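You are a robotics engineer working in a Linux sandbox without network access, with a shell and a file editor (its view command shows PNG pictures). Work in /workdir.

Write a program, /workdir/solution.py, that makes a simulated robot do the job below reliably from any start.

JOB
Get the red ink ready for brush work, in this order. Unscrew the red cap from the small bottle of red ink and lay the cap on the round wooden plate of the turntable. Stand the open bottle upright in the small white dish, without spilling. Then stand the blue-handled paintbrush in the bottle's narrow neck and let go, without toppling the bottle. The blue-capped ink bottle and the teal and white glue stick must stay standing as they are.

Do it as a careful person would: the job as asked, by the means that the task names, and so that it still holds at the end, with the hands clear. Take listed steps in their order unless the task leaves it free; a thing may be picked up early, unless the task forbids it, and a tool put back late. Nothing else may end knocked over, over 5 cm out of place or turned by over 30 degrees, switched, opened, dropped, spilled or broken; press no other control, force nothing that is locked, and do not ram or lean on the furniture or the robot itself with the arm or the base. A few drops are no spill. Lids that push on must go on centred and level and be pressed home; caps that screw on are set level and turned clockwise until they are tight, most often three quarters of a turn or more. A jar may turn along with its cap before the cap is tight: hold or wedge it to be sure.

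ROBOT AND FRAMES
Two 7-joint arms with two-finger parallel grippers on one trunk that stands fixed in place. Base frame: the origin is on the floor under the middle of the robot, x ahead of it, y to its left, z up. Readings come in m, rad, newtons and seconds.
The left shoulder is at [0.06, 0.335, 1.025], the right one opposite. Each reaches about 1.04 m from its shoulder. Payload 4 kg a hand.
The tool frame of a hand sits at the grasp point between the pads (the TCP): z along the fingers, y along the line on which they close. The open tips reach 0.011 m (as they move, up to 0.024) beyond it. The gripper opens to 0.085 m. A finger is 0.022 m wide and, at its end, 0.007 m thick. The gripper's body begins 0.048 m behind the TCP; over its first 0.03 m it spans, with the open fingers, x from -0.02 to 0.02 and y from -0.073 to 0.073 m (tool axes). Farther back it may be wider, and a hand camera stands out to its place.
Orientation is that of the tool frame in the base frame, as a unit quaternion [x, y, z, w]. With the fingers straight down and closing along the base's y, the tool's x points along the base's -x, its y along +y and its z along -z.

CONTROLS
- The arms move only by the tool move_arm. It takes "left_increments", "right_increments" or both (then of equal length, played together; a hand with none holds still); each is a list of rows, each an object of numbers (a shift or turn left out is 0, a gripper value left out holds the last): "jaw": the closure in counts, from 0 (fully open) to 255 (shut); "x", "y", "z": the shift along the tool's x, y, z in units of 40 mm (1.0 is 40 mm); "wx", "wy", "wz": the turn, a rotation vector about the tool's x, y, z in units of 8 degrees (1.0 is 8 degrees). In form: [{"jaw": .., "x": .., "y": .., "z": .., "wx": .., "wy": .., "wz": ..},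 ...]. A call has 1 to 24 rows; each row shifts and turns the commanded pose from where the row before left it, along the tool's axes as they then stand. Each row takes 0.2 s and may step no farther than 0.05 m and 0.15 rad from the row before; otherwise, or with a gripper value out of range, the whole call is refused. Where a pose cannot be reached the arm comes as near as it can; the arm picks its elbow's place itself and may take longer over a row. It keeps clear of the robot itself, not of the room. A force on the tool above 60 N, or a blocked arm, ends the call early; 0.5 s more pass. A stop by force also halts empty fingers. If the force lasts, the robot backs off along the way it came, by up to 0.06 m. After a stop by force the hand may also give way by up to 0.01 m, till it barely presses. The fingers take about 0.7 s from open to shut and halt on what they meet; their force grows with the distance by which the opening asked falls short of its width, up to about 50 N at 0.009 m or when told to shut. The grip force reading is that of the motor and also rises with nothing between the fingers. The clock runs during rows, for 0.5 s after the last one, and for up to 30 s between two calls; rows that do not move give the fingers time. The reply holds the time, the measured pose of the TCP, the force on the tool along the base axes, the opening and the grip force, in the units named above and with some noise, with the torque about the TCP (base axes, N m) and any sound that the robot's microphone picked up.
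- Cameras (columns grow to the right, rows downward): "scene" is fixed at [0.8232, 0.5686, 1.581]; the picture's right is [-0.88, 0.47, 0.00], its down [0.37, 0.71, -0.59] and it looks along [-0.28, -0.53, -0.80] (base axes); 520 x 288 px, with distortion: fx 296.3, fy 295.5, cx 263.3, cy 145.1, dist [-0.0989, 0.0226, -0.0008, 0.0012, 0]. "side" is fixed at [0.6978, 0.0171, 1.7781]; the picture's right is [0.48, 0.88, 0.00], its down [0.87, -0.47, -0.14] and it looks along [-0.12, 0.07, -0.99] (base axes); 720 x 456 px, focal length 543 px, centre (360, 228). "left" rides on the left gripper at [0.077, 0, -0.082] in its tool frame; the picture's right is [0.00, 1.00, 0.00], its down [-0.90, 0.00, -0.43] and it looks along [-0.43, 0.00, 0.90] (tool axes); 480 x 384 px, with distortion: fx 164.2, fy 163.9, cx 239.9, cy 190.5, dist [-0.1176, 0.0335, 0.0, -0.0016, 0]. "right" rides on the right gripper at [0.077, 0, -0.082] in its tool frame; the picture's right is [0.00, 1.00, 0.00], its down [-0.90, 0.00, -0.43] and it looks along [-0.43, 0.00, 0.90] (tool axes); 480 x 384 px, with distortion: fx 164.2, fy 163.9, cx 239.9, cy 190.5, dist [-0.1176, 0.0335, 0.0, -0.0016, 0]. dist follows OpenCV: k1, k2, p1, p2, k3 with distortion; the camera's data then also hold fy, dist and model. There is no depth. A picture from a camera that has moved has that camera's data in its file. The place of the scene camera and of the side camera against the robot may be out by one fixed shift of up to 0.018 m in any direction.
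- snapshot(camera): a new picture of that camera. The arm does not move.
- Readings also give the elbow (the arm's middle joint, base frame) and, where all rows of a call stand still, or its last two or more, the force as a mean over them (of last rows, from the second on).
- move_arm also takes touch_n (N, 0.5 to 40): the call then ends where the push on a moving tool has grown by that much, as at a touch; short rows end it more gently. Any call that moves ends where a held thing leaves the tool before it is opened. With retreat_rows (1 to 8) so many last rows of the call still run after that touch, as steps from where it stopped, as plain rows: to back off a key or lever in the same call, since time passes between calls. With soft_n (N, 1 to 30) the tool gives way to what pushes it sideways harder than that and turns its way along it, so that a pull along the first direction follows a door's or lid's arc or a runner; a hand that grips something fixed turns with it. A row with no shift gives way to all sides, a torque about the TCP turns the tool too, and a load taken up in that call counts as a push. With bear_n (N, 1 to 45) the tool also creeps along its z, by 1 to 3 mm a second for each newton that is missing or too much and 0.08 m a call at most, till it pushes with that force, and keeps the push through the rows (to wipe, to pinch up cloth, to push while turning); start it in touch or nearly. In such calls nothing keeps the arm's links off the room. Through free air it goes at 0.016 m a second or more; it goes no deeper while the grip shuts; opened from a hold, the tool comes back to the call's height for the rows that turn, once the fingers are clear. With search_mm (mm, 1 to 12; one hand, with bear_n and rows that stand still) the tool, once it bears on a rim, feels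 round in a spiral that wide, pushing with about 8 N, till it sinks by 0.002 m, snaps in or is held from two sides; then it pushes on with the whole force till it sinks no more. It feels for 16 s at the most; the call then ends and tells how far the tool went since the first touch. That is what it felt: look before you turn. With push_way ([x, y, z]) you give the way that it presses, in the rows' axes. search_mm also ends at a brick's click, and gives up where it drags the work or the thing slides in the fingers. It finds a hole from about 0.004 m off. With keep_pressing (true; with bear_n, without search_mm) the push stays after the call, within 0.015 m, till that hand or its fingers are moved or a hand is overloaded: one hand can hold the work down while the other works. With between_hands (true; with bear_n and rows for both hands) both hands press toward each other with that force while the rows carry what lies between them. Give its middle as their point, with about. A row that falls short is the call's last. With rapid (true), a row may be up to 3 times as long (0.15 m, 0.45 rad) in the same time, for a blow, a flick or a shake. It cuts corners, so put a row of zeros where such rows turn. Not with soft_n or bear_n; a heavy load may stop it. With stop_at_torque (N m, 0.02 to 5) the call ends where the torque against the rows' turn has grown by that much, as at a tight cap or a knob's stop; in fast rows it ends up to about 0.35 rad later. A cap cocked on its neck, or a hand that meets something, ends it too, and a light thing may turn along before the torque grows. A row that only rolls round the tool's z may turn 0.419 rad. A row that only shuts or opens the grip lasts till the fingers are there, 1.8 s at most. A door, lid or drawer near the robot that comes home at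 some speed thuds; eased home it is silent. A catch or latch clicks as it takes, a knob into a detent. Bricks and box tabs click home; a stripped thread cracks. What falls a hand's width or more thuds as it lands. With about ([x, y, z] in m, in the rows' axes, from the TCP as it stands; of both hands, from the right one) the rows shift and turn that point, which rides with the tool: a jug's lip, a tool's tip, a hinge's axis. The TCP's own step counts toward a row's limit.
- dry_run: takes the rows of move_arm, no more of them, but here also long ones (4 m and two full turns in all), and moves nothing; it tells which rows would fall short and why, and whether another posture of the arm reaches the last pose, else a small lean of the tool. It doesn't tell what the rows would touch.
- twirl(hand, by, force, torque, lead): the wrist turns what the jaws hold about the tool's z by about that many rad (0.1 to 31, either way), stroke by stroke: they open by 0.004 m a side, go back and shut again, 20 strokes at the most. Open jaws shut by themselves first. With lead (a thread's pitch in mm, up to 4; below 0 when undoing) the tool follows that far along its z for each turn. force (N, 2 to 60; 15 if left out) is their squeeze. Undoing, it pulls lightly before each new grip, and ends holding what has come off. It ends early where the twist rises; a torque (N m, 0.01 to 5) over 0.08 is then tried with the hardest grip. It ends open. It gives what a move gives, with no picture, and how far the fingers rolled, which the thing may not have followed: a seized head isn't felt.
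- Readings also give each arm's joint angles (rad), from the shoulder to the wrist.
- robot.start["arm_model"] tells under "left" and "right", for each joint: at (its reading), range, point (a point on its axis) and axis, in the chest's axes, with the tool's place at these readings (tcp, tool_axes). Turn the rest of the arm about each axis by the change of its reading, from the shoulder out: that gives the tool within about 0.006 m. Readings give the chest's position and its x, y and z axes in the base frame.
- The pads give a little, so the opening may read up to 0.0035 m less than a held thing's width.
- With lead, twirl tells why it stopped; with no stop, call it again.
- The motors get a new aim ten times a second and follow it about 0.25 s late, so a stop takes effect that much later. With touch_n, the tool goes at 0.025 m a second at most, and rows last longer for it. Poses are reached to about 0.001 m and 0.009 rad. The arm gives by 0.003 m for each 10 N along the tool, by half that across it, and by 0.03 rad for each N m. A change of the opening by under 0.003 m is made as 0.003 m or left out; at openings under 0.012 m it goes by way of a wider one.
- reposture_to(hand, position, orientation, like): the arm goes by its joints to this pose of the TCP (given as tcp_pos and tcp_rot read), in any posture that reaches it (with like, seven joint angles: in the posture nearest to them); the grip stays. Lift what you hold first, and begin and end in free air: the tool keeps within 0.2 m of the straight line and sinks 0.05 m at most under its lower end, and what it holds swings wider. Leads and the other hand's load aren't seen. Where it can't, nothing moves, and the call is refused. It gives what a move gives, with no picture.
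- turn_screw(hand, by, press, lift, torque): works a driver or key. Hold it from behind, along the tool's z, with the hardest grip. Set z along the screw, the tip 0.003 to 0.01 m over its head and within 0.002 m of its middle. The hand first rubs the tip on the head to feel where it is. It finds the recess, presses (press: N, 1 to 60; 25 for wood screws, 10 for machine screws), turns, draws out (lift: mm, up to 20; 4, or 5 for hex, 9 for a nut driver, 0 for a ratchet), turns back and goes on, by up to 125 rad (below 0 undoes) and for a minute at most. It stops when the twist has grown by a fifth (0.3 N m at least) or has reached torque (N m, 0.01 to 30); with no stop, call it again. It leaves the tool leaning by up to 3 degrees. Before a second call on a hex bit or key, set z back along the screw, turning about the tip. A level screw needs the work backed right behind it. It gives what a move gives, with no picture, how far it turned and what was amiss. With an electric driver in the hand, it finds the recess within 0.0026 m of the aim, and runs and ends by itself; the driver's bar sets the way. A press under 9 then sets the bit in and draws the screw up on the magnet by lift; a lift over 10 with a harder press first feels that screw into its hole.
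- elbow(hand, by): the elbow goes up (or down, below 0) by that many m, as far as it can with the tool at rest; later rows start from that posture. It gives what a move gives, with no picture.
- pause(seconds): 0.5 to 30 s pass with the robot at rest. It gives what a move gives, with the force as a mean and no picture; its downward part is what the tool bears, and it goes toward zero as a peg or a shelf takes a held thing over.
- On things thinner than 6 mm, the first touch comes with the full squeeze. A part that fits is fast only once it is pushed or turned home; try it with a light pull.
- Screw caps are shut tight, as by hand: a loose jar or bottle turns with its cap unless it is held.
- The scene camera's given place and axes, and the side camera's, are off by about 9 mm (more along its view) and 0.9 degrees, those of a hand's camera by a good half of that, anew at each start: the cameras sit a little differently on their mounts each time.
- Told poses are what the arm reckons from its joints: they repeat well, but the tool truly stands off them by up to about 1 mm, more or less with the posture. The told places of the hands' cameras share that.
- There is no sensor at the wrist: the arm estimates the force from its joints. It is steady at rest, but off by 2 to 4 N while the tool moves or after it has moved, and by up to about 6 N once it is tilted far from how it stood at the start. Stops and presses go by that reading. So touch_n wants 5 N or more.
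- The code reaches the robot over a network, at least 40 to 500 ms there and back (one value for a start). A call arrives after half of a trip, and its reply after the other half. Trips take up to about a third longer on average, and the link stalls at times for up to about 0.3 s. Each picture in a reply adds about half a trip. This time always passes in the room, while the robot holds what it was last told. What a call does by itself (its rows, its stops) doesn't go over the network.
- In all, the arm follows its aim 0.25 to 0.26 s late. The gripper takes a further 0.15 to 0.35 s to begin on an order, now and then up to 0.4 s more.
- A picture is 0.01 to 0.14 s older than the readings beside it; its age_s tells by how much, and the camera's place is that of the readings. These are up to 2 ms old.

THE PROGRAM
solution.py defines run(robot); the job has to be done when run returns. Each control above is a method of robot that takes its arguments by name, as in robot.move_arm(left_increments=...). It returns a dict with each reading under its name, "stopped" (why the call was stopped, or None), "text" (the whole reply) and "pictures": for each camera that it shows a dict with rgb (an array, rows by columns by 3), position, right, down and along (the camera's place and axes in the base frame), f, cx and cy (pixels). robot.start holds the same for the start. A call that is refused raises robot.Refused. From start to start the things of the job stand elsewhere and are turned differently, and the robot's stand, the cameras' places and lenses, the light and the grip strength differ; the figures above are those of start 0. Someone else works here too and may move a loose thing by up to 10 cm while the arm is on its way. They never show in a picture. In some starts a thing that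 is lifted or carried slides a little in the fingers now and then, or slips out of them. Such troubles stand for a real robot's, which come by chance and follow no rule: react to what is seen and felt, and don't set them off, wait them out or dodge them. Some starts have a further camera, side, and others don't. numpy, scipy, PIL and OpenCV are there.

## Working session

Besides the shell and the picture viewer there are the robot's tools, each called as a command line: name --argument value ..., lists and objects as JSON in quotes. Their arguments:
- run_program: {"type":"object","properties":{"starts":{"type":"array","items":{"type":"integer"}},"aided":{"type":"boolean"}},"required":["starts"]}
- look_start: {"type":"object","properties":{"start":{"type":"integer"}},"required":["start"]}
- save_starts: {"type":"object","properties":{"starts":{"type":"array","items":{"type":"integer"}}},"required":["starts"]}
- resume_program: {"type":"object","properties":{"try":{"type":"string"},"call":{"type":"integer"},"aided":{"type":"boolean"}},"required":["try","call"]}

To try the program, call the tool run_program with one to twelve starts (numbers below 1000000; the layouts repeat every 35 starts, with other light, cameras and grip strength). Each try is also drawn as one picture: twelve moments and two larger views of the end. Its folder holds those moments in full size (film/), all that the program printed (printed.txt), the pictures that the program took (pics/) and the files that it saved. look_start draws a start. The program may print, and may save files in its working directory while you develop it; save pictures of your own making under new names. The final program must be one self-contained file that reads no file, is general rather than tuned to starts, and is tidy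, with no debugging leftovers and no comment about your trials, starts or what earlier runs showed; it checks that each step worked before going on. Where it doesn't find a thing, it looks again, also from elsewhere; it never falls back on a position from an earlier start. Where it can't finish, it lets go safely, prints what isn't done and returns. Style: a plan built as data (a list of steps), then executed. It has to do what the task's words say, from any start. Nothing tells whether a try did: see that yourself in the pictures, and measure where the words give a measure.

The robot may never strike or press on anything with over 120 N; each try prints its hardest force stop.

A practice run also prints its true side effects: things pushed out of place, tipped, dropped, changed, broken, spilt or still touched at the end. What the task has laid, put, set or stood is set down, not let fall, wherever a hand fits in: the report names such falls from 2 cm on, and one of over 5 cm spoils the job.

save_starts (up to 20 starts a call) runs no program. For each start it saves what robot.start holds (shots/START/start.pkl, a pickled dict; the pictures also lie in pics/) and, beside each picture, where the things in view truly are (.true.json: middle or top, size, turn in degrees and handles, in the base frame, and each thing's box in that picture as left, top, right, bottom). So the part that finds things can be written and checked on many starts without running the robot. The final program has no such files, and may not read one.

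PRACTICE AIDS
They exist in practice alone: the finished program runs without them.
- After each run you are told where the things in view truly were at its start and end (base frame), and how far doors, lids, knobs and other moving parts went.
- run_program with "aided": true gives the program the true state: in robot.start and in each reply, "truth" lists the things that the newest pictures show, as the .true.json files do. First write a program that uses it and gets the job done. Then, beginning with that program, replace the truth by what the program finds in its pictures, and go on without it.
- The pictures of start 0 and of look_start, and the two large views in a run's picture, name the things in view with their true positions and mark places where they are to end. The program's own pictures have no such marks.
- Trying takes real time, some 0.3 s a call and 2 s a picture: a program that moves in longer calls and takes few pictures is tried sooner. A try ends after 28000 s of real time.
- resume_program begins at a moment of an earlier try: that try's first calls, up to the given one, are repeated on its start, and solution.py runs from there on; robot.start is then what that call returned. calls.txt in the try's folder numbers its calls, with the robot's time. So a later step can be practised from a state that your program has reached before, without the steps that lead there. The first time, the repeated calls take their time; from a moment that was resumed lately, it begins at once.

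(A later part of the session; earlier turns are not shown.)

```bash
cd /workdir; cat dev/src/5_steps.py
```

```text
# ------------------------------------------------------------------ taking and setting down

# How a thing is gripped: the tool's z that comes to the thing's axis, the height there, the
# opening on the way in, the widths that a good grip reads, and the leans, the best one first.
Grip = namedtuple("Grip", "depth height opening widths leans")

BY_CAP = Grip(0.0185, 0.052, 0.052, (0.028, 0.035), (25, 15, 35, 45))
BY_BODY = Grip(0.0175, 0.02, 0.06, (0.037, 0.044), (20, 10, 28, 36, 44))
BY_NECK = Grip(0.0185, 0.05, 0.046, (0.021, 0.031), (20, 10, 30, 40))
FROM_SIDE = Grip(0.011, 0.021, 0.064, (0.037, 0.044), (66,))
LOOSE_CAP = Grip(0.0185, 0.007, 0.044, (0.01, 0.035), (10, 0, 20, 30, 40))
BY_HANDLE = Grip(0.0185, 0.0, 0.026, (0.004, 0.013), (35, 25, 45))

STANDOFF = 0.075
LOW = 0.012             # how high above the table a bottle is carried
OVER_DISH = 0.04        # and how high over the dish's rim
STROKE = 60
PITCH = 0.003
BRUSH_GRIP = 0.115      # from the tip
DIP = (-0.025, 0.062)   # the tip's depth in the neck: before it goes in, and at the most
BRUSH_LEAN = 4          # away from the hand, so that it comes to rest on the far side


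def grip_pose(grip, place, heading, lean):
    return pose_with(grip.depth * UP, place + grip.height * UP, heading, lean)


def grip_option(job, arm, name, grip, pose, cost=0.0):
    poses = [backed(pose, STANDOFF), pose]
    if not arm.spans(poses):
        return Option(cost, poses, -1)
    swept = placed(arm.outline(grip.opening), np.linspace(*poses, 4))
    base = job.base(name, job.middle(name))[0] if name == "cap" else None
    return Option(cost, poses, job.gap(swept, skip=[name, base]))


def from_above(job, arm, name, grip, goal):
    """Grips from above, best those whose lean also lets the hand reach a goal."""
    place = job.things[name]
    for (rank, lean), turn in product(enumerate(grip.leans), range(-60, 61, 10)):
        pose = grip_pose(grip, place, job.toward(arm, place) + turn, lean)
        later = grip_pose(grip, goal, job.toward(arm, goal), lean - 4)
        cost = 0.2 * rank + abs(turn) / 120 + (0 if arm.spans(later) else 5)
        yield grip_option(job, arm, name, grip, pose, cost)


def close_in(job, arm, name, grip, options, aim):
    """Brings the open fingers near a thing, looking on the way, and gives the pose to grip it.
    aim gives that pose for the thing's newest place and a chosen pose."""
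    def as_planned(within):
        return job.stays(name, arm, within) and grip_option(job, arm, name, grip, aim(pose)).gap > 0

    for _ in range(5):
        hover, pose = job.choose(arm, options(), f"to take the {name}")
        job.travel(arm, hover)
        arm.open(grip.opening)
        if as_planned(0.012):
            touched = arm.move(backed(aim(pose), 0.035), step=0.01, touch=10)
            if not touched and as_planned(0.006):
                return aim(pose)
            arm.move(hover)
        job.seek(name, arm)
    raise Trouble(f"the {name} does not stay where it is seen")


def squeeze(arm, name, grip):
    """Shuts the fingers; if they don't hold the thing, they open and draw back."""
    if not grip.widths[0] < arm.shut() < grip.widths[1]:
        arm.open(grip.opening)
        arm.move(backed(arm.pose, STANDOFF))
        raise Trouble(f"the {arm.name} hand missed the {name}")


def take(job, arm, name, grip, options):
    """Grips a round thing where it stands."""
    pose = close_in(job, arm, name, grip, options,
                    lambda chosen: grip_pose(grip, job.things[name], *chosen[3:]))
    arm.settle(backed(pose, 0.035))
    if arm.feel_toward(pose, 0.003) > 0.005:
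        arm.move(backed(pose, STANDOFF))
        raise Trouble(f"the {arm.name} hand met something on its way to the {name}")
    squeeze(arm, name, grip)
    foot, closing = job.things[name], arm.frame[:, 1]
    foot = foot - closing * ((foot - arm.place) @ closing)
    job.things[name] = foot
    arm.hold(name, foot, foot + rings(PROFILES[name]))


def lift(arm, height):
    arm.move(shifted(arm.pose, height * UP), step=0.008)


def pick_up(job, arm, name, grips, goal, height):
    """Lifts a round thing to a height above the table, by the first grip for which there is room."""
    def has_room(grip):
        return any(option.gap > TIGHT for option in from_above(job, arm, name, grip, goal))

    grip = next(filter(has_room, grips), grips[0])
    take(job, arm, name, grip, lambda: from_above(job, arm, name, grip, goal))
    lift(arm, max(job.table + height - job.things[name][2], LOW))


def carry(job, arm, goal):
    """Takes a load to a pose. Where it has to go higher, it stays low till it is nearly there."""
    low = np.r_[goal[:2], arm.place[2], goal[3:]]
    if apart(low, arm.place) > 0.1 and goal[2] - low[2] > 0.015:
        near = shifted(low, 0.09 * unit(arm.place - low[:3]))
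        if job.room(arm, near) > ROOMY / 2:
            with suppress(NoWay):
                job.travel(arm, near)
    job.travel(arm, goal)


def set_down(job, arm, places, base, rise, slack):
    """Carries the load to the best of the places, sets it down, opens by the slack and checks it.
    places() gives (cost, place) pairs on the thing named base, or on the table if that is None."""
    load, lean, opening = arm.load, arm.pose[4], arm.load.width + slack

    def option(pose, cost=0.0):
        poses = [shifted(pose, rise * UP), pose]
        gap = job.gap(placed(arm.outline(opening), poses), skip=[base]) if arm.spans(poses) else -1
        return Option(cost + abs(pose[3] - arm.pose[3]) / 120, poses, gap)

    for _ in range(5):
        options = [option(pose_with(load.foot, place, job.toward(arm, place) + turn, lean), cost)
                   for (cost, place), turn in product(places(), range(-70, 71, 10))]
        hover, pose = job.choose(arm, options, f"to set the {load.name} down")
        planned = job.things.get(base)
        carry(job, arm, hover)
        view = job.look(arm)
        job.refresh(view)
        if base and not job.note(base, view):
            put_aside(job, arm)
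            job.seek(base, arm)
            raise Trouble(f"the {base} was not where it had been")
        shift = job.things[base] - planned if base else np.zeros(3)
        pose = shifted(pose, shift)
        if np.linalg.norm(shift) < 0.012 and option(pose).gap > 0:
            break
    else:
        raise Trouble(f"the place for the {load.name} does not stay as it is seen")
    arm.settle(shifted(pose, rise * UP))
    above = arm.feel_toward(shifted(pose, -0.008 * UP), 0.012) - 0.008
    if not -0.008 < above < 0.015:
        arm.move(shifted(pose, rise * UP), step=0.008)
        raise Trouble(f"the {load.name} did not come to rest where it should")
    job.things[load.name] = pose[:3] + axes(pose) @ load.foot
    arm.open(opening)
    lift(arm, STANDOFF)
    if not job.stays(load.name, arm, 0.008):
        job.seek(load.name, arm)


def free_spots(job, name, margin=0.01):
    """Places that keep clear of the other things, and that far inside what is known of the table."""
    hull = ConvexHull(np.array(job.ground)[:, :2])
    low, high = hull.min_bound, hull.max_bound
    for x, y in product(np.arange(low[0], high[0], 0.012), np.arange(low[1], high[1], 0.012)):
        place = np.array([x, y, job.table])
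        if (hull.equations @ [x, y, 1]).max() < -margin and job.gap(place[None], skip=[name]) > 0.04:
            yield place


def put_aside(job, arm):
    """Sets the load down on the table, near where it was taken."""
    origin = job.things[arm.load.name]
    spots = sorted(free_spots(job, arm.load.name), key=lambda place: apart(place, origin))[:60:4]
    set_down(job, arm, lambda: [(apart(place, origin), place) for place in spots], None, OVER_DISH, 0.015)


# ------------------------------------------------------------------ the steps

def locate(job, views):
    """Finds the things in all the pictures together. The height at which their lines of sight
    meet refines the table's."""
    heights = []
    for name in ("closed bottle", "blue bottle", "dish", "glue stick", "plate"):
        seen = [(view.eye, place) for view in views if (place := job.find(name, view)) is not None]
        if seen:
            eyes, places = map(np.array, zip(*seen))
            job.things[name] = meeting_point(eyes, places + mark_height(name) * UP) - mark_height(name) * UP
            if len(seen) > 3 and name not in ("glue stick", "plate"):
                heights.append(job.things[name][2])
    if heights:
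        job.table += np.clip(np.median(heights) - job.table, -0.005, 0.005)
    for place in job.things.values():
        place[2] = job.table
    brushes = [(view.slant(brush[0]), brush) for view in views if (brush := job.find("brush", view)) is not None]
    if brushes:
        job.things["brush"] = min(brushes, key=lambda pair: pair[0])[1]


def survey(job):
    """Calibrates both hand cameras and finds the things."""
    job.things.clear()
    job.left.untwist()
    job.right.untwist()
    # The left hand steps aside while the right one looks, already turned for its own first look.
    job.travel(job.left, job.station(job.left, (*PARKED[:3], *LOOKOUTS[0][3:])))
    views = []
    for arm in (job.right, job.left):
        own, poses = [], []
        for lookout in LOOKOUTS:
            job.travel(arm, job.station(arm, lookout))
            own.append(job.look(arm))
            poses.append(arm.pose)
        job.park(arm)
        arm.camera, job.table = calibrate(own, poses, job.table)
        views += own
    locate(job, views)
    for bystander in ("blue bottle", "glue stick"):
        if bystander not in job.things:
            attempt(job, f"find the {bystander}", Job.seek, bystander, job.left)
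    for name in ("closed bottle", "dish", "plate", "brush"):
        if name not in job.things:
            job.seek(name, job.left)
    for name, place in job.things.items():
        if name == "brush":
            job.ground.extend(place)
        else:
            foot_radius = min(PROFILES[name][0][0], 0.07)
            job.ground.extend(place + rings([(foot_radius, 0)], 8))


def surveyed(job):
    return bool(job.ground)


def turning_pose(place, heading):
    return grip_pose(BY_CAP, place, heading, 0)


def holds(job, place, spare=0.008):
    """The right hand's holds on a bottle at this place that leave the left hand room to turn the cap."""
    left, name = job.left, "closed bottle"
    if not left.spans([turning_pose(place + spare * unit(place - left.shoulder), 0)]):
        return
    for heading in range(0, 101, 10):
        pose = grip_pose(FROM_SIDE, place, heading, FROM_SIDE.leans[0])
        option = grip_option(job, job.right, name, FROM_SIDE, pose, abs(heading - 45) / 100)
        if option.gap > TIGHT:
            turning = [turning_pose(place, heading + turn) for turn in (-STROKE / 2, 0, STROKE / 2)]
            gap = job.gap(placed(hand_points(BY_CAP.opening), turning), skip=[name])
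            yield option._replace(gap=min(option.gap, gap))


def work_spot(job):
    """The best place for the bottle while it is opened."""
    here = job.things["closed bottle"]
    rated = [(option.cost + 2 * apart(place, here) - 200 * min(option.gap, ROOMY), place)
             for place in free_spots(job, "closed bottle")
             for option in holds(job, place, spare=0.014) if option.gap > 2 * TIGHT]
    if not rated:
        raise Trouble("there is no place where both hands reach the bottle")
    return min(rated, key=lambda pair: pair[0])[1]


def bring_bottle(job):
    """Stands the closed bottle where both hands can work on it."""
    job.park(job.right)
    if not job.left.load:
        pick_up(job, job.left, "closed bottle", [BY_CAP], work_spot(job), LOW)
    set_down(job, job.left, lambda: [(0, work_spot(job))], None, LOW, 0.02)


def bottle_at_hand(job):
    if bottle_open(job) or job.right.load:
        return True
    return not job.left.load and any(o.gap > TIGHT for o in holds(job, job.things["closed bottle"]))


def cap_is_loose(job):
    """Pulls a little on the cap. If it still holds, the other hand comes along."""
    before = job.right.place[2]
    for pulls in (1, 2):
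        job.left.nudge(0.005)
        job.right.check_load()
        if job.right.place[2] - before > 0.002:
            job.left.nudge(-0.005 * pulls)
            return False
    return True


def unscrew_cap(job):
    """The right hand holds the bottle while the left turns the cap off, stroke by stroke."""
    left, right, name = job.left, job.right, "closed bottle"
    if not right.load:
        job.park(left)
        take(job, right, name, FROM_SIDE, lambda: holds(job, job.things[name]))
    heading = right.pose[3] - STROKE / 2
    job.travel(left, shifted(turning_pose(job.things[name], heading), 0.09 * UP))
    left.open(BY_CAP.opening)
    pose = turning_pose(job.things[name], heading)
    left.move(shifted(pose, 0.025 * UP))
    if left.feel_toward(pose, 0.003) > 0.005:
        raise Trouble("the left hand met something on its way to the cap")
    for stroke in range(20):
        squeeze(left, "cap", BY_CAP)
        climb = PITCH * STROKE / 360 if stroke < 8 else 0
        left.nudge(climb, STROKE)
        if cap_is_loose(job):
            break
        left.open(0.041)
        # Having let go, the hand rests over the cap's axis.
        pose = np.r_[left.place[:2], pose[2] + climb, pose[3:]]
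        left.nudge(0, -STROKE)
        left.settle(pose)
    else:
        raise Trouble("the cap does not come off")
    cap = left.place - (BY_CAP.depth + BY_CAP.height - CAP_SEAT) * UP
    left.hold("cap", cap, cap + rings(PROFILES["cap"]))
    job.things["cap"], job.things["open bottle"] = cap, job.things.pop(name)
    right.load = right.load._replace(name="open bottle")
    lift(left, 0.025)


def bottle_open(job):
    return "open bottle" in job.things


def release_bottle(job):
    right = job.right
    right.open(FROM_SIDE.opening)
    right.move(backed(right.pose, STANDOFF))
    job.park(right)


def bottle_released(job):
    return job.right.load is None or job.right.load.name == "brush"


def lay_cap(job):
    def places():
        offsets = np.r_[[np.zeros(3)], rings([(0.03, 0), (0.055, 0)], 6)]
        return [(20 * np.linalg.norm(o), job.things["plate"] + PLATE_TOP * UP + o) for o in offsets]

    job.park(job.right)
    if not job.left.load:
        pick_up(job, job.left, "cap", [LOOSE_CAP], places()[0][1], PLATE_TOP + 0.02)
    set_down(job, job.left, places, "plate", 0.02, 0.02)


def cap_on_plate(job):
    if job.left.load:
        return not job.held("cap")
    return apart(job.things["cap"], job.things["plate"]) < 0.075


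def stand_bottle(job):
    job.park(job.right)
    if not job.left.load:
        job.seek("dish", job.left)
        pick_up(job, job.left, "open bottle", [BY_BODY, BY_NECK], job.things["dish"], LOW)
    set_down(job, job.left, lambda: [(0, job.things["dish"] + DISH_FLOOR * UP)], "dish",
             OVER_DISH - DISH_FLOOR, 0.007)


def bottle_in_dish(job):
    return not job.held("open bottle") and apart(job.things["open bottle"], job.things["dish"]) < 0.011


def hold_brush(arm, brush):
    arm.hold("brush", brush[0], np.linspace(*brush, 20))


def brush_grip(brush, along, heading, lean):
    """The pose that grips a lying brush that far from its tip, headed along it the nearer way."""
    way = unit(brush[1] - brush[0])
    heading += (bearing(way) - heading + 90) % 180 - 90
    return grip_pose(BY_HANDLE, brush[0] + along * way, heading, lean)


def dipping_grips(brush):
    """Grips with the tip on the camera's side, from which the hand can turn the brush upright."""
    heading = bearing(brush[0] - brush[1])
    for (rank, lean), shift in product(enumerate(BY_HANDLE.leans), (0, 0.02, -0.01)):
        yield 0.2 * rank + 20 * abs(shift), brush_grip(brush, BRUSH_GRIP + shift, heading, lean)


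def moving_grips(brush):
    """Any grips that will do to move the brush."""
    heading = bearing(brush[0] - brush[1])
    for along, turn, lean in product(np.arange(0.04, 0.18, 0.015), (0, -180, 180), range(-30, 31, 15)):
        cost = 10 * abs(along - 0.09) + abs(lean) / 60 + abs(turn) / 180
        yield cost, brush_grip(brush, along, heading + turn, lean)


def grip_brush(job, arm, grips):
    """Lifts the lying brush by the best of the grips."""
    def options():
        return [grip_option(job, arm, "brush", BY_HANDLE, pose, cost) for cost, pose in grips(job.things["brush"])]

    def aim(chosen):
        tip, end = brush = job.things["brush"]
        along = (placed(BY_HANDLE.depth * UP[None], chosen)[0] - tip) @ unit(end - tip)
        return brush_grip(brush, along, *chosen[3:])

    pose = close_in(job, arm, "brush", BY_HANDLE, options, aim)
    arm.move(shifted(pose, 0.018 * UP), step=0.01)
    if arm.feel_toward(shifted(pose, -0.007 * UP), 0.015) > 0.016:
        arm.move(backed(pose, STANDOFF))
        raise Trouble(f"the {arm.name} hand met something on its way to the brush")
    lift(arm, 0.0012)
    squeeze(arm, "brush", BY_HANDLE)
    hold_brush(arm, job.things["brush"])
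    # A brush that has rolled under a rim is drawn out sideways first.
    aside = max(np.outer([0, 0.025, -0.025], arm.frame[:, 1]),
                key=lambda shift: min(job.gap(arm.located(arm.load.points) + shift), 0.008))
    arm.settle(shifted(arm.pose, aside))
    lift(arm, 0.03)


def lay_options(job, arm):
    """Ways to lay the held brush down, best those after which the right hand can take it for dipping."""
    ends = arm.load.points[[0, -1]]
    ahead, _, down = ends[0] - ends[1]
    lean = np.degrees(np.arctan(down / ahead))
    for spot, heading in product(list(free_spots(job, "brush", margin=0.055))[::4], range(-180, 181, 30)):
        pose = pose_with(ends.mean(axis=0), spot + BRUSH_RADIUS * UP, heading, lean)
        _, later = next(dipping_grips(placed(ends, pose)))
        if arm.spans(pose):
            poses = [shifted(pose, 0.03 * UP), pose]
            handy = abs(later[3]) < 65 and grip_option(job, job.right, "brush", BY_HANDLE, later).gap > 0.01
            cost = 5 * apart(spot, arm.place) + abs(later[3]) / 60 + (0 if handy else 5)
            yield grip_option(job, arm, "brush", BY_HANDLE, pose, cost)._replace(poses=poses)


def lay_brush(job, arm):
    hover, pose = job.choose(arm, lay_options(job, arm), "to lay the brush down")
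    job.travel(arm, hover)
    arm.feel_toward(shifted(pose, -0.005 * UP), 0.012)
    job.things["brush"] = arm.located(arm.load.points[[0, -1]])
    arm.open(BY_HANDLE.opening)
    arm.move(backed(arm.pose, STANDOFF))


def take_brush(job):
    """The right hand takes the brush. If it lies awkwardly, either hand takes it to lay it better."""
    left, right = job.left, job.right
    for arm in (left, right):
        if arm.load:
            lay_brush(job, arm)
    for arm, grips in ((right, dipping_grips), (right, moving_grips), (left, moving_grips)):
        job.park(job.other(arm))
        with suppress(NoWay):
            return grip_brush(job, arm, grips)
    job.seek("brush", right)
    raise Trouble("neither hand can get at the brush")


def brush_in_hand(job):
    if job.right.load:
        return any(option.gap > TIGHT for option in dips(job))
    return brush_in_bottle(job)


def dip_pose(job, heading, depth):
    """The pose that has the held brush on a line through the neck, its tip that deep inside."""
    load = job.right.load
    way = unit(load.foot - load.points[-1])
    lean = BRUSH_LEAN - np.degrees(np.arctan2(way[0], way[2]))
    return pose_with(load.foot - depth * way, job.things["open bottle"] + NECK_TOP * UP, heading, lean)


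def dips(job, best=-150, weight=0.01):
    """The right hand's ways to lower the held brush into the neck, best those near a heading."""
    for heading in range(-210, -79, 10):
        poses = [dip_pose(job, heading, depth) for depth in DIP]
        if -70 < poses[0][4] < -30 and job.right.spans(poses):
            swept = placed(hand_points(0.04), [*poses, backed(poses[1], STANDOFF)])
            yield Option(weight * abs(heading - best), poses, job.gap(swept))


def views_of_held_brush(job):
    """The left hand's pictures of the brush in the right: from where it is, then from elsewhere."""
    left, right = job.left, job.right
    yield job.look(left)
    for turn, slant in ((115, 50), (65, 50), (90, 30)):
        with suppress(NoWay):
            yield job.watch(left, right.located(right.load.points[5]), right.pose[3] + turn, slant, 0.24)


def start_over(job, reason):
    """Takes the brush away and looks for the bottle anew, the second time from right above it."""
    job.park(job.left)
    job.park(job.right)
    for _ in range(2):
        job.seek("open bottle", job.left)
    raise Trouble(reason)


def check_aim(job):
    """Notes how the brush sits in the fingers, and makes sure that the bottle has not been moved."""
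    right, planned = job.right, job.things["open bottle"]
    for view in views_of_held_brush(job):
        job.note("dish", view, slack=MOVED)
        if (brush := job.find_held(view, right)) is not None:
            break
    else:
        raise Trouble("the brush in the right hand cannot be made out")
    hold_brush(right, brush)
    seen = job.note("open bottle", view, slack=MOVED) or job.note("open bottle", job.look(right), slack=MOVED)
    if not seen or job.things["open bottle"] is not planned:
        start_over(job, "the open bottle was not where it had been")


def aim_brush(job):
    """Brings the held brush upright over the neck, and gives the poses before and after it goes in."""
    right, what = job.right, "to bring the brush to the bottle"
    job.park(job.left)
    hover, _ = job.choose(right, dips(job), what)
    job.travel(right, hover)
    job.face(job.left, job.things["open bottle"] + (NECK_TOP + 0.03) * UP, hover[3] + 90, 40, 0.24)
    for _ in range(4):
        check_aim(job)
        hover, deep = job.choose(right, dips(job, hover[3], weight=0.2), what)
        if np.linalg.norm(hover[:3] - right.place) < 0.004 and abs(hover - right.pose)[3:].max() < 3:
            right.settle(hover)
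            return hover, deep
        job.travel(right, hover)
    raise Trouble("the brush does not keep still in the fingers")


def stand_brush(job):
    """Lowers the brush till it touches the bottle's floor, sees that it is inside, and lets go."""
    left, right = job.left, job.right
    hover, deep = aim_brush(job)
    neck = job.things["open bottle"] + NECK_TOP * UP
    short = right.feel_toward(deep, 0.02)
    brush = job.find_held(job.look(left), right)
    if short > 0.028 or (brush is not None and off_line(neck, brush[0], unit(brush[1] - brush[0])) > 0.011):
        right.move(hover, step=0.006)
        start_over(job, "the brush did not go into the neck")
    job.things["brush"] = right.located(right.load.points[[0, -1]])
    right.open(0.016)
    right.open(0.036)
    right.move(backed(right.pose, STANDOFF + 0.01), step=0.012)
    job.note("brush", job.look(left))


def brush_in_bottle(job):
    return not job.held("brush") and upright(job.things["brush"])


def withdraw(job):
    """Looks at each result once more, and parks both hands."""
    left = job.left
    job.park(job.right)
    for names, target, turn, slant in ((("brush", "dish"), job.things["open bottle"] + 0.08 * UP, -35, 35),
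                                       (("cap", "plate"), job.things["cap"], 0, 10)):
        view = job.watch(left, target, job.toward(left, target) + turn, slant, 0.28)
        for name in names:
            if not job.note(name, view, slack=MOVED):
                job.seek(name, left)
    job.park(left)
    job.checked = all(step.done(job) for step in PLAN[:-1])


# ------------------------------------------------------------------ the plan

Step = namedtuple("Step", "what do done tries")

PLAN = [
    Step("find the things", survey, surveyed, 2),
    Step("stand the red ink where both hands reach it", bring_bottle, bottle_at_hand, 6),
    Step("unscrew the red cap", unscrew_cap, bottle_open, 5),
    Step("let go of the open bottle", release_bottle, bottle_released, 2),
    Step("lay the cap on the turntable's plate", lay_cap, cap_on_plate, 6),
    Step("stand the open bottle in the dish", stand_bottle, bottle_in_dish, 6),
    Step("take up the brush", take_brush, brush_in_hand, 12),
    Step("stand the brush in the bottle's neck", stand_brush, brush_in_bottle, 7),
    Step("draw the hands back and check the work", withdraw, lambda job: job.checked, 3),
]


def regroup(job):
    """After trouble, brings the empty hands up out of the way and looks for what they lost."""
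    lost = []
    for arm in (job.left, job.right):
        if arm.lost:
            job.things[arm.lost.name] = job.fallen(arm, arm.lost)
            lost.append((arm.lost.name, arm))
            arm.lost = None
        if not arm.load:
            if arm.squeezing:
                arm.open(max(arm.opening + 0.015, 0.05))
            job.rise(arm)
    for name, arm in lost:
        job.seek(name, arm)


def let_go(job, arm):
    """Puts down what a hand still holds, and parks it."""
    if arm is job.right and not bottle_released(job):
        release_bottle(job)
    elif arm.load and arm.load.name == "brush":
        lay_brush(job, arm)
    elif arm.load:
        put_aside(job, arm)
    job.park(arm)


def attempt(job, what, action, *arguments):
    """Runs an action and tells whether it went through. No error may leave a hand holding something."""
    try:
        action(job, *arguments)
    except Exception as trouble:
        print(f"While trying to {what}: {trouble}.")
        return False
    return True


def run(robot):
    """Always works on the first step that is not done: each step is checked before the next one
    begins, and one that has come undone is repeated."""
    job = Job(robot)
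    tries = {step: step.tries for step in PLAN}
    while step := next((step for step in PLAN if not step.done(job)), None):
        if not tries[step]:
            for arm in (job.left, job.right):
                attempt(job, f"free the {arm.name} hand", let_go, arm)
            print("Not done: " + "; ".join(later.what for later in PLAN[PLAN.index(step):]) + ".")
            return
        tries[step] -= 1
        if not attempt(job, step.what, step.do):
            attempt(job, "regroup", regroup)
    print("The job is done.")
```

View /workdir/runs/029_start1032/film.png

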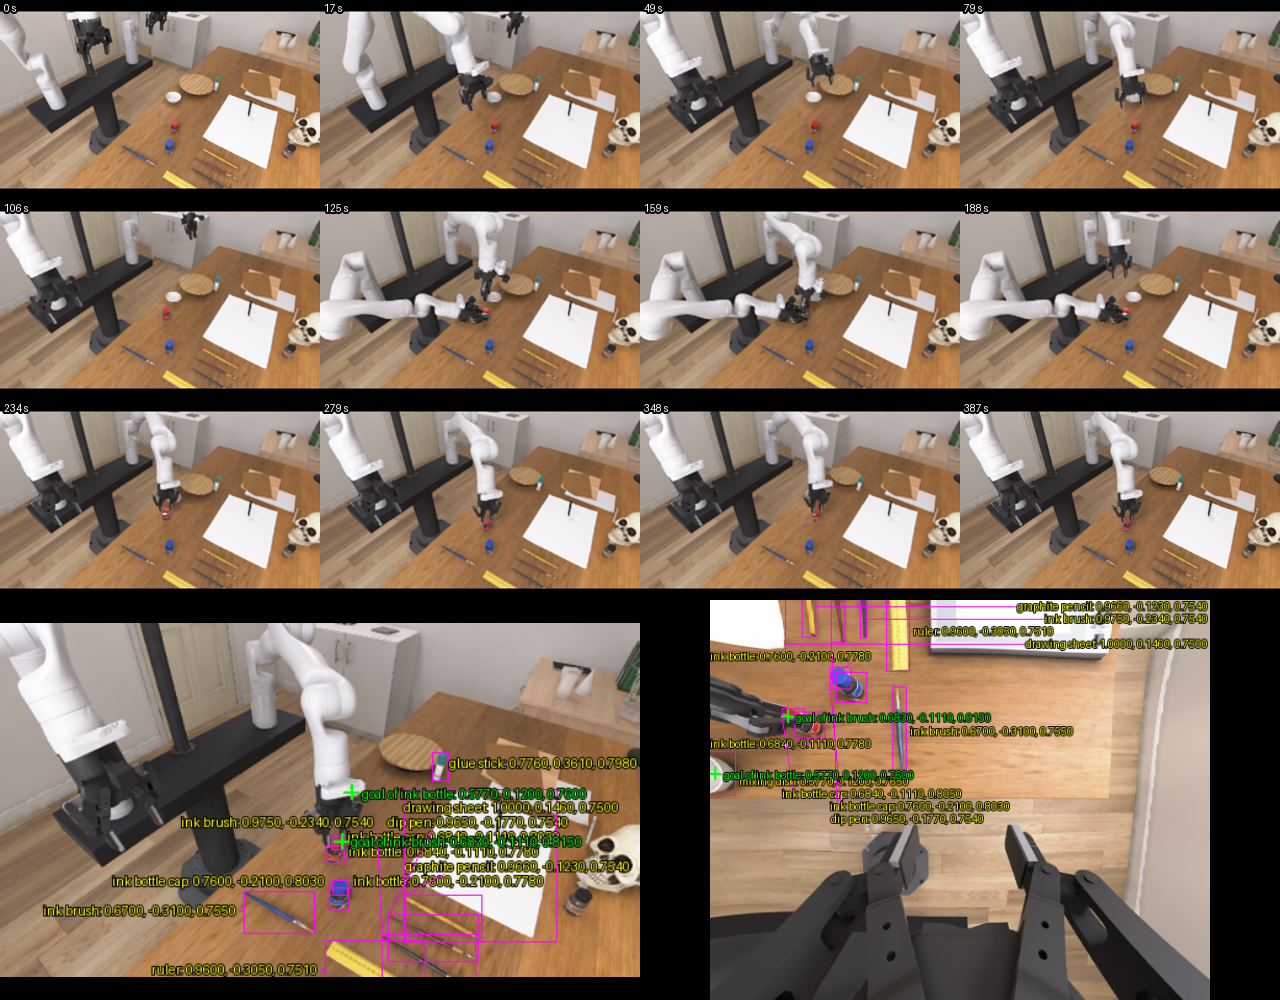

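```bash
cd /workdir; cat dev/src/0_head.py dev/src/3_arm.py dev/src/4_job.py
```

```text
"""Get the red ink ready for brush work.

The hand cameras are calibrated on the table's grain and find the things. The left hand
stands the closed bottle where both hands reach it, the right hand holds it, and the left
unscrews the cap and lays it on the turntable. The left hand then stands the bottle in the
dish, and the right hand stands the brush in its neck.

Lengths are in metres and angles in degrees. A pose is [x, y, z, heading, lean]: the fingers
lean from straight down toward the heading and close along a level line; the camera is on
the side of the heading. A thing's place is the middle of its foot.
"""
from collections import namedtuple
from contextlib import suppress
from functools import cached_property, lru_cache
from itertools import combinations, product

import cv2
import numpy as np
from scipy.optimize import least_squares
from scipy.spatial import ConvexHull, cKDTree
from scipy.spatial.transform import Rotation

UP = np.array([0.0, 0.0, 1.0])

# Round things, as (radius, height) from the foot upward.
PROFILES = {
    "closed bottle": [(0.0205, 0.0), (0.0205, 0.034), (0.016, 0.046), (0.016, 0.059)],
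    "open bottle": [(0.0205, 0.0), (0.0205, 0.034), (0.0135, 0.045), (0.0135, 0.056)],
    "blue bottle": [(0.0205, 0.0), (0.0205, 0.034), (0.016, 0.046), (0.016, 0.059)],
    "cap": [(0.016, 0.0), (0.016, 0.013)],
    "dish": [(0.03, 0.0), (0.045, 0.029)],
    "plate": [(0.109, 0.031), (0.109, 0.045)],
    "glue stick": [(0.0125, 0.0), (0.0125, 0.097)],
}
CAP_SEAT = 0.046        # the cap's foot above the bottle's
NECK_TOP = 0.056
DISH_FLOOR = 0.007
PLATE_TOP = 0.045
BRUSH_LENGTH = 0.19
BRUSH_RADIUS = 0.0055
BRUSH_HEAD = 0.05       # ferrule and bristles


class Trouble(Exception):
    """A step did not go as it should; it may be tried again."""


class NoWay(Trouble):
    """A move could not be planned, and nothing has moved."""


# ------------------------------------------------------------------ arms

# What a hand holds: its grip width, and its foot (a brush's tip) and outline in the tool frame.
Load = namedtuple("Load", "name width foot points")

WRIST = np.array([0.0, 0.0, -0.31])
WRIST_RANGE = (0.335, 0.715)    # from the shoulder
FULL_OPENING = 0.085
ELBOW_UP = [0.0, 0.3, 0.0, 1.5, 0.0, 1.3]   # joint angles in radians, without the wrist's roll


class Arm:
    """One arm, moved by poses. The two arms share one dict of the newest readings."""

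    def __init__(self, robot, readings, name):
        self.robot, self.readings, self.name = robot, readings, name
        self.side = 1 if name == "left" else -1
        model = readings["arm_model"][name]
        chest = np.array(readings["chest axes"]).T
        self.shoulder = readings["chest position"] + chest @ model["point"][1]
        self.roll_sense = np.sign(model["axis"][6][2])
        self.heading = np.degrees(model["at"][6]) * self.roll_sense
        self.camera = Camera()
        self.squeezing = False
        self.load = self.lost = None

    def read(self, key):
        return np.array(self.readings[f"{self.name}_{key}"])

    @property
    def place(self):
        return self.read("tcp_pos")

    @property
    def frame(self):
        return Rotation.from_quat(self.read("tcp_rot")).as_matrix()

    @property
    def opening(self):
        return float(self.read("grip_width"))

    @property
    def pose(self):
        x, y, z = self.frame.T
        turn = (bearing(y) + 90 - self.heading + 180) % 360 - 180
        return np.r_[self.place, self.heading + turn, np.degrees(np.arctan2(x[2], -z[2]))]

    def outline(self, opening=None):
        """The hand and its load in the tool frame."""
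        points = hand_points(self.opening if opening is None else opening)
        return points if self.load is None else np.r_[points, self.load.points]

    def located(self, points):
        """Points of the tool in the base frame."""
        return self.place + points @ self.frame.T

    def rows(self, poses):
        place, frame, rows = self.place, self.frame, []
        for pose in poses:
            shift = frame.T @ (pose[:3] - place) / 0.04
            turn = Rotation.from_matrix(frame.T @ axes(pose)).as_rotvec(degrees=True) / 8
            rows.append(dict(zip(("x", "y", "z", "wx", "wy", "wz"), np.r_[shift, turn].tolist())))
            place, frame = pose[:3], axes(pose)
        return rows

    def spans(self, poses):
        """Whether the arm's length suits all these poses."""
        lengths = np.linalg.norm(placed(WRIST[None], poses) - self.shoulder, axis=1)
        return WRIST_RANGE[0] <= lengths.min() and lengths.max() <= WRIST_RANGE[1]

    def can_follow(self, path):
        rows = self.rows(between([self.pose, *path], 0.2, 35))
        try:
            reply = self.robot.dry_run(**{f"{self.name}_increments": rows})
        except self.robot.Refused:
            return False
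        return "every row is in reach" in reply["text"]

    def play(self, rows, **options):
        """Runs rows and tells whether they were stopped."""
        reply = self.robot.move_arm(**{f"{self.name}_increments": rows}, **options)
        self.readings.update(reply)
        return bool(reply["stopped"])

    def check_load(self):
        left_tool = f"({self.name} hand): the held thing left" in (self.readings.get("stopped") or "")
        if self.load and (left_tool or self.opening < 0.6 * self.load.width):
            self.lost, self.load = self.load, None
            raise Trouble(f"the {self.lost.name} slipped out of the {self.name} hand")

    def move(self, *path, step=0.03, touch=None):
        """Follows a path. With touch (N) it stops at a contact, and tells whether it did."""
        poses = between([self.pose, *path], step, 7)
        options = {"touch_n": touch} if touch else {}
        for first in range(0, len(poses), 24):
            part = poses[first:first + 24]
            stopped = self.play(self.rows(part), **options)
            self.heading = part[len(part) // 2, 3]
            self.check_load()
            if stopped and touch:
                return True
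            if stopped or np.linalg.norm(self.place - part[-1, :3]) > 0.012:
                raise Trouble(f"the {self.name} hand did not get where it was sent")
        return False

    def untwist(self):
        """With the hand in free air, brings back a shoulder that has turned far round or a flipped wrist."""
        joints = self.read("joint angles")
        if abs(joints[0]) > 1.2 or joints[5] < 0:
            roll = float(np.clip(np.radians(self.pose[3]) * self.roll_sense, -3, 3))
            with suppress(self.robot.Refused):
                self.readings.update(self.robot.reposture_to(
                    hand=self.name, position=self.place.tolist(), orientation=self.read("tcp_rot").tolist(),
                    like=[*ELBOW_UP, roll]))

    def settle(self, pose):
        """Goes to a pose nearby, to within a millimetre."""
        if np.linalg.norm(self.place - pose[:3]) > 0.001:
            self.move(pose, step=0.01)

    def nudge(self, rise, turn=0):
        """Lifts and turns a hand that points straight down, from the pose that it was last told.
        Unlike move, this takes no notice of how far a fixed thing in its grip deflects it."""
        count = int(np.ceil(max(abs(rise) / 0.002, abs(turn) / 7.5)))
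        stopped = self.play([{"z": -rise / count / 0.04, "wz": -turn / count / 8}] * count)
        self.heading += turn
        if stopped:
            raise Trouble(f"the {self.name} hand was stopped")

    def open(self, opening):
        self.load, self.squeezing = None, False
        if abs(self.opening - opening) > 0.002:
            self.play([{"jaw": round(255 * (1 - opening / FULL_OPENING))}])

    def shut(self):
        """Shuts the fingers and tells the width of what they hold."""
        self.squeezing = True
        self.play([{"jaw": 255}])
        return self.opening

    def hold(self, name, foot, points):
        """Notes what the fingers hold, by its foot and outline in the base frame."""
        self.load = Load(name, self.opening, (foot - self.place) @ self.frame,
                         (points - self.place) @ self.frame)

    def feel_toward(self, pose, sure):
        """Moves toward a pose till the hand touches, and tells how far short of it that was.
        A touch more than `sure` short counts only if it comes twice."""
        way, last = unit(self.place - pose[:3]), None
        for _ in range(6):
            if not self.move(pose, step=0.003, touch=5):
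                return 0.0
            short = float((self.place - pose[:3]) @ way)
            if short < sure or (last is not None and last - short < 0.002):
                break
            last = short
            self.move(shifted(pose, (short + 0.004) * way))
        return short


# ------------------------------------------------------------------ the room and ways through it

# One way to do something: its cost, the poses that it needs and the least gap that it leaves.
Option = namedtuple("Option", "cost poses gap")

ROOMY = 0.018           # a gap that is wide enough
TIGHT = 0.003           # the least gap that will do
MOVED = 0.018           # a thing seen this far from its place has been moved

# Poses of the left hand, with heights above the table; the right hand's are mirrored.
PARKED = (0.51, 0.44, 0.27, 0, 20)
LOOKOUTS = [(0.60, 0.16, 0.19, -180, 0), (0.64, 0.14, 0.17, -90, 0), (0.66, 0.06, 0.16, -35, 45),
            (0.66, 0.15, 0.18, 0, 20), (0.70, 0.27, 0.17, 25, 35)]
FURTHER_LOOKOUTS = [(0.57, 0.05, 0.24, -30, 20), (0.60, 0.36, 0.24, 20, 15), (0.73, 0.2, 0.24, 0, 35)]

SMALL = ("closed bottle", "open bottle", "blue bottle", "cap", "glue stick")
# What a thing may come to stand on, the highest first: within what radius, and how high.
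IN_DISH = ("dish", 0.03, DISH_FLOOR)
BASES = {"cap": [("open bottle", 0.012, 0.05), ("plate", 0.1, PLATE_TOP), IN_DISH], "open bottle": [IN_DISH]}


class Job:
    """What is known of the room, and how the hands look and move in it."""

    def __init__(self, robot):
        self.robot = robot
        readings = dict(robot.start)
        self.left, self.right = Arm(robot, readings, "left"), Arm(robot, readings, "right")
        self.table = table_height([View(readings["pictures"][name])
                                   for name in ("left", "right", "scene")], 0.6, 0.92)
        self.things = {}        # places by name; for the brush, its tip and its end
        self.ground = []        # points known to lie over the table
        self.checked = False

    def other(self, arm):
        return self.right if arm is self.left else self.left

    def held(self, name):
        return any(arm.load and arm.load.name == name for arm in (self.left, self.right))

    def station(self, arm, pose):
        return np.array(pose) * [1, arm.side, 1, arm.side, 1] + [0, 0, self.table, 0, 0]

    # -- room

    def gap(self, points, skip=()):
        """The least distance from these points to the things that stand or lie about."""
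        posts = []
        for name, place in self.things.items():
            if name in skip or self.held(name):
                continue
            if name == "brush" and upright(place):
                posts.append((*self.things["open bottle"][:2], 0.06, place[0, 2] + BRUSH_LENGTH))
            elif name == "brush":
                posts += [(x, y, 0.008, z + 0.006) for x, y, z in np.linspace(*place, 14)]
            else:
                posts += [(*place[:2], max(r0, r1), place[2] + h1)
                          for (r0, _), (r1, h1) in zip(PROFILES[name], PROFILES[name][1:])]
        least = 0.05
        for x, y, radius, top in posts:
            near = points[points[:, 2] < top + least]
            if len(near):
                out, above = np.hypot(near[:, 0] - x, near[:, 1] - y) - radius, near[:, 2] - top
                corner = (out > 0) & (above > 0)
                least = min(least, np.where(corner, np.hypot(out, above), np.maximum(out, above)).min())
        return float(least)

    def room(self, arm, poses):
        """The least gap that a hand and its load leave to the things, the other hand and the table.
        The table's height is well known, so half as much will do there."""
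        other = self.other(arm)
        points = placed(arm.outline(), poses)
        to_hand = cKDTree(placed(other.outline(), other.pose)).query(points, distance_upper_bound=0.06)[0]
        return min(self.gap(points), to_hand.min() - 0.005, 2 * (points[:, 2].min() - self.table))

    def choose(self, arm, options, what):
        """The poses of the roomiest option within reach; among roomy ones, of the cheapest."""
        fit = sorted((o for o in options if o.gap > TIGHT),
                     key=lambda o: o.cost - 200 * min(o.gap, ROOMY))
        for option in fit[:40]:
            if arm.can_follow(option.poses):
                return option.poses
        raise NoWay(f"the {arm.name} hand has no room or no reach {what}")

    def come_clear(self, arm):
        """Lifts a hand straight up if it or its load is down in or between things."""
        points = arm.located(arm.outline())
        if self.gap(points) < 0:
            height = next((h for h in np.arange(0.02, 0.2, 0.01) if self.gap(points + h * UP) > ROOMY), 0.2)
            arm.move(shifted(arm.pose, height * UP), step=0.008)

    def travel(self, arm, goal):
        """Goes to a pose round or over whatever is in the way. A load stays low and goes slowly."""
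        self.come_clear(arm)
        start = arm.pose
        ends = min(self.room(arm, start), self.room(arm, goal))
        across = np.cross(unit(goal[:3] - start[:3] + [1e-6, 0, 0]), UP)
        routes = [[goal]]
        for lift, swerve in product((0, 0.02, 0.05, 0.1, 0.15), (0, 0.04, -0.04, 0.08, -0.08, 0.14, -0.14)):
            top = max(start[2], goal[2]) + lift
            a, b = shifted(start, (top - start[2]) * UP), shifted(goal, (top - goal[2]) * UP)
            routes.append([a, shifted((a + b) / 2, swerve * across), b, goal])

        def cost(route):
            corners = np.array([start, *route])[:, :3]
            length = np.linalg.norm(np.diff(corners, axis=0), axis=1).sum()
            return length + (5 * corners[:, 2].max() if arm.load else 0)

        routes.sort(key=cost)
        for margin in (ROOMY, ROOMY / 2, TIGHT):
            for route in routes:
                poses = between([start, *route], 0.012, 6)
                if self.room(arm, poses) >= min(margin, ends - 0.002) and arm.can_follow(route):
                    arm.move(*route, step=0.015 if arm.load else 0.03)
                    arm.settle(goal)
                    return
        raise NoWay(f"the {arm.name} hand finds no free way")

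    def park(self, arm):
        goal = self.station(arm, PARKED)
        if np.linalg.norm(arm.place - goal[:3]) > 0.02:
            self.travel(arm, goal)
        if not arm.load:
            arm.untwist()

    def rise(self, arm):
        """Lifts an empty hand straight up till it is above the things."""
        height = self.table + 0.15 - arm.place[2]
        if height > 0:
            arm.move(shifted(arm.pose, height * UP))

    # -- finding things in a picture

    def base(self, name, place):
        """The name of what a thing stands on at a place (None for the table), and its height."""
        for base, radius, height in BASES.get(name, ()):
            if apart(place, self.things[base]) < radius:
                return base, self.things[base][2] + height
        return None, self.table

    def fallen(self, arm, load):
        """Where a load that left a hand is likely to be."""
        if load.name == "brush":
            return arm.located(load.points[[0, -1]]) * [1, 1, 0] + (self.table + BRUSH_RADIUS) * UP
        place = arm.located(load.foot)
        return np.r_[place[:2], self.base(load.name, place)[1]]

    def vacant(self, name, place):
        """Whether no other small thing is known to stand at a place."""
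        others = set(SMALL) & set(self.things) - {name, self.base(name, place)[0]}
        return name not in SMALL or all(self.held(o) or apart(place, self.things[o]) > 0.03 for o in others)

    def grounded(self, name, view, point):
        """Where a round thing stands if its mark lies on the line of sight through a point."""
        height, ray = mark_height(name), point - view.eye
        for level in [self.things[base][2] + top for base, _, top in BASES.get(name, ())] + [self.table]:
            place = view.eye + ray * (level + height - view.eye[2]) / ray[2] - height * UP
            if abs(self.base(name, place)[1] - level) < 1e-4:
                break
        return place

    def find_round(self, name, view, middle, reach):
        marks = MARKS[name]
        if name in self.things:
            near = fit_round(view, marks, self.things[name])
            credible = apart(near.place, self.things[name]) < 0.01 or in_plain_view(view, marks[0], near.place)
            if near.score > 0.5 and credible and self.vacant(name, near.place):
                return np.r_[near.place[:2], self.base(name, near.place)[1]]
        points = likely_discs(view, marks[0], np.r_[middle[:2], self.table + mark_height(name)], reach)
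        found = [fit_round(view, marks, self.grounded(name, view, point)) for point in points]
        least = 0.85 if name == "blue bottle" else 0.65     # its label looks much like its cap
        found = [s for s in found
                 if s.score > least and in_plain_view(view, marks[0], s.place) and self.vacant(name, s.place)]
        return max(found, key=lambda s: s.score).place if found else None

    def find_lying(self, view, middle, reach):
        """The brush on the table. Its ferrule tells its ends apart, unless it lies as before."""
        last = self.things.get("brush", np.inf)
        middle = np.r_[middle[:2], self.table + BRUSH_RADIUS]
        for handle in find_handles(view, middle, np.eye(3)[:2], reach + BRUSH_LENGTH / 2):
            brush = brush_from(handle.collar, handle.way)
            known = handle.ferrule > 0.45 or abs(brush - last).max() < 0.012
            if known and min(handle.step, handle.length) > 0.6 and view.slant(handle.collar) < 55:
                return brush
        return None

    def find_standing(self, view):
        """The brush, taken as upright, if its handle is seen to begin in the open bottle's neck."""
        neck = self.things["open bottle"] + NECK_TOP * UP
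        for handle in find_handles(view, neck, square_to(neck - view.eye), 0.12):
            in_line = off_line(neck, handle.collar, handle.way) < 0.012
            if in_line and np.linalg.norm(handle.collar - neck) < 0.025 and min(handle.step, handle.length) > 0.3:
                return brush_from(neck, UP)
        return None

    def find_held(self, view, arm):
        """The brush in a hand. Where the handle's beginning does not show, it is taken to be as before."""
        tip, end = arm.located(arm.load.points[[0, -1]])
        way = unit(end - tip)
        collar = tip + BRUSH_HEAD * way
        handles = find_handles(view, collar + 0.03 * way, arm.frame.T[::2], 0.1)
        for handle in sorted(handles, key=lambda handle: -handle.length):
            if handle.way @ way > 0.85 and off_line(arm.place, handle.collar, handle.way) < 0.03:
                slide = (handle.collar - collar) @ handle.way
                clear = handle.step > 0.4 and abs(slide) < 0.035
                return brush_from(handle.collar - (0 if clear else slide) * handle.way, handle.way)
        return None

    def find(self, name, view, reach=0.16):
        """A thing's place in a picture, within reach of where it was if that is known; or None."""
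        middle, reach = (self.middle(name), reach) if name in self.things else (view.eye, 0.45)
        if name != "brush":
            return self.find_round(name, view, middle, reach)
        standing = self.find_standing(view) if "open bottle" in self.things else None
        return self.find_lying(view, middle, reach) if standing is None else standing

    # -- looking

    def look(self, arm):
        view = View(self.robot.snapshot(camera=arm.name)["pictures"][arm.name], arm.camera)
        for hand in (self.left, self.right):
            for part in hand_parts(round(1000 * hand.opening)):
                view.cover(hand.located(part))
            if hand.load and hand.load.name != "brush":
                view.cover(hand.located(hand.load.points))
        return view

    def face(self, arm, target, heading, slant, distance):
        """Points a hand's camera at a target from about that heading, slant from the vertical and distance."""
        options = []
        for turn, tip, back in product(range(-60, 61, 15), (-20, -10, 0, 10), (0, 0.04, 0.08)):
            way = axes([0, 0, 0, heading + turn, slant + tip])[:, 2]
            pose = pose_with(CAMERA, target - (distance + back) * way, heading + turn, slant + tip + 10)
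            if arm.spans(pose):
                cost = abs(turn) / 60 + abs(tip) / 40 + back * 6
                options.append(Option(cost, [pose], self.room(arm, pose) - 0.012))
        self.travel(arm, self.choose(arm, options, "to look")[0])

    def watch(self, arm, *sight):
        self.face(arm, *sight)
        return self.look(arm)

    def toward(self, arm, place):
        return bearing(place - arm.shoulder)

    def middle(self, name):
        return np.atleast_2d(self.things[name]).mean(axis=0)

    def note(self, name, view, slack=0.0, reach=0.16):
        """Tells whether a picture shows a thing, and keeps its place if it is off by more than the slack.
        What stood on a thing that has been moved is taken to have gone along."""
        found = self.find(name, view, reach)
        if found is None:
            return False
        shift = found - self.things.get(name, np.inf)
        if abs(shift).max() > MOVED:
            for rider in set(BASES) & set(self.things):
                if not self.held(rider) and self.base(rider, self.things[rider])[0] == name:
                    self.things[rider] = self.things[rider] + shift
        if abs(shift).max() > slack:
            self.things[name] = found
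        return True

    def refresh(self, view):
        """Keeps up with things that have been moved."""
        for name in list(self.things):
            if not self.held(name):
                self.note(name, view, slack=MOVED)

    def stays(self, name, arm, within):
        """Looks from where the hand is. True if the thing is still within that much of its place."""
        before, view = self.things[name], self.look(arm)
        self.refresh(view)
        return self.note(name, view) and abs(self.things[name] - before).max() < within

    def search_views(self, name, arm):
        """One hand's pictures of a thing's last place and then of the whole table."""
        if name in self.things:
            with suppress(NoWay):
                place = self.middle(name)
                yield self.watch(arm, place, self.toward(arm, place), 10, 0.27)
        for lookout in FURTHER_LOOKOUTS + LOOKOUTS[::-1]:
            pose = self.station(arm, lookout)
            if self.room(arm, pose) > ROOMY:
                with suppress(NoWay):
                    self.travel(arm, pose)
                    yield self.look(arm)

    def seek(self, name, arm):
        """Looks for a thing till it is found, with this hand and then the other, if they are free."""
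        for seeker in (arm, self.other(arm)):
            if seeker.load:
                continue
            self.rise(seeker)
            if not self.other(seeker).load:
                self.rise(self.other(seeker))
                self.park(self.other(seeker))
            for view in self.search_views(name, seeker):
                self.refresh(view)
                if self.note(name, view, reach=0.3):
                    if seeker is not arm:
                        self.park(seeker)
                    return
        raise Trouble(f"the {name} is nowhere to be seen")
```

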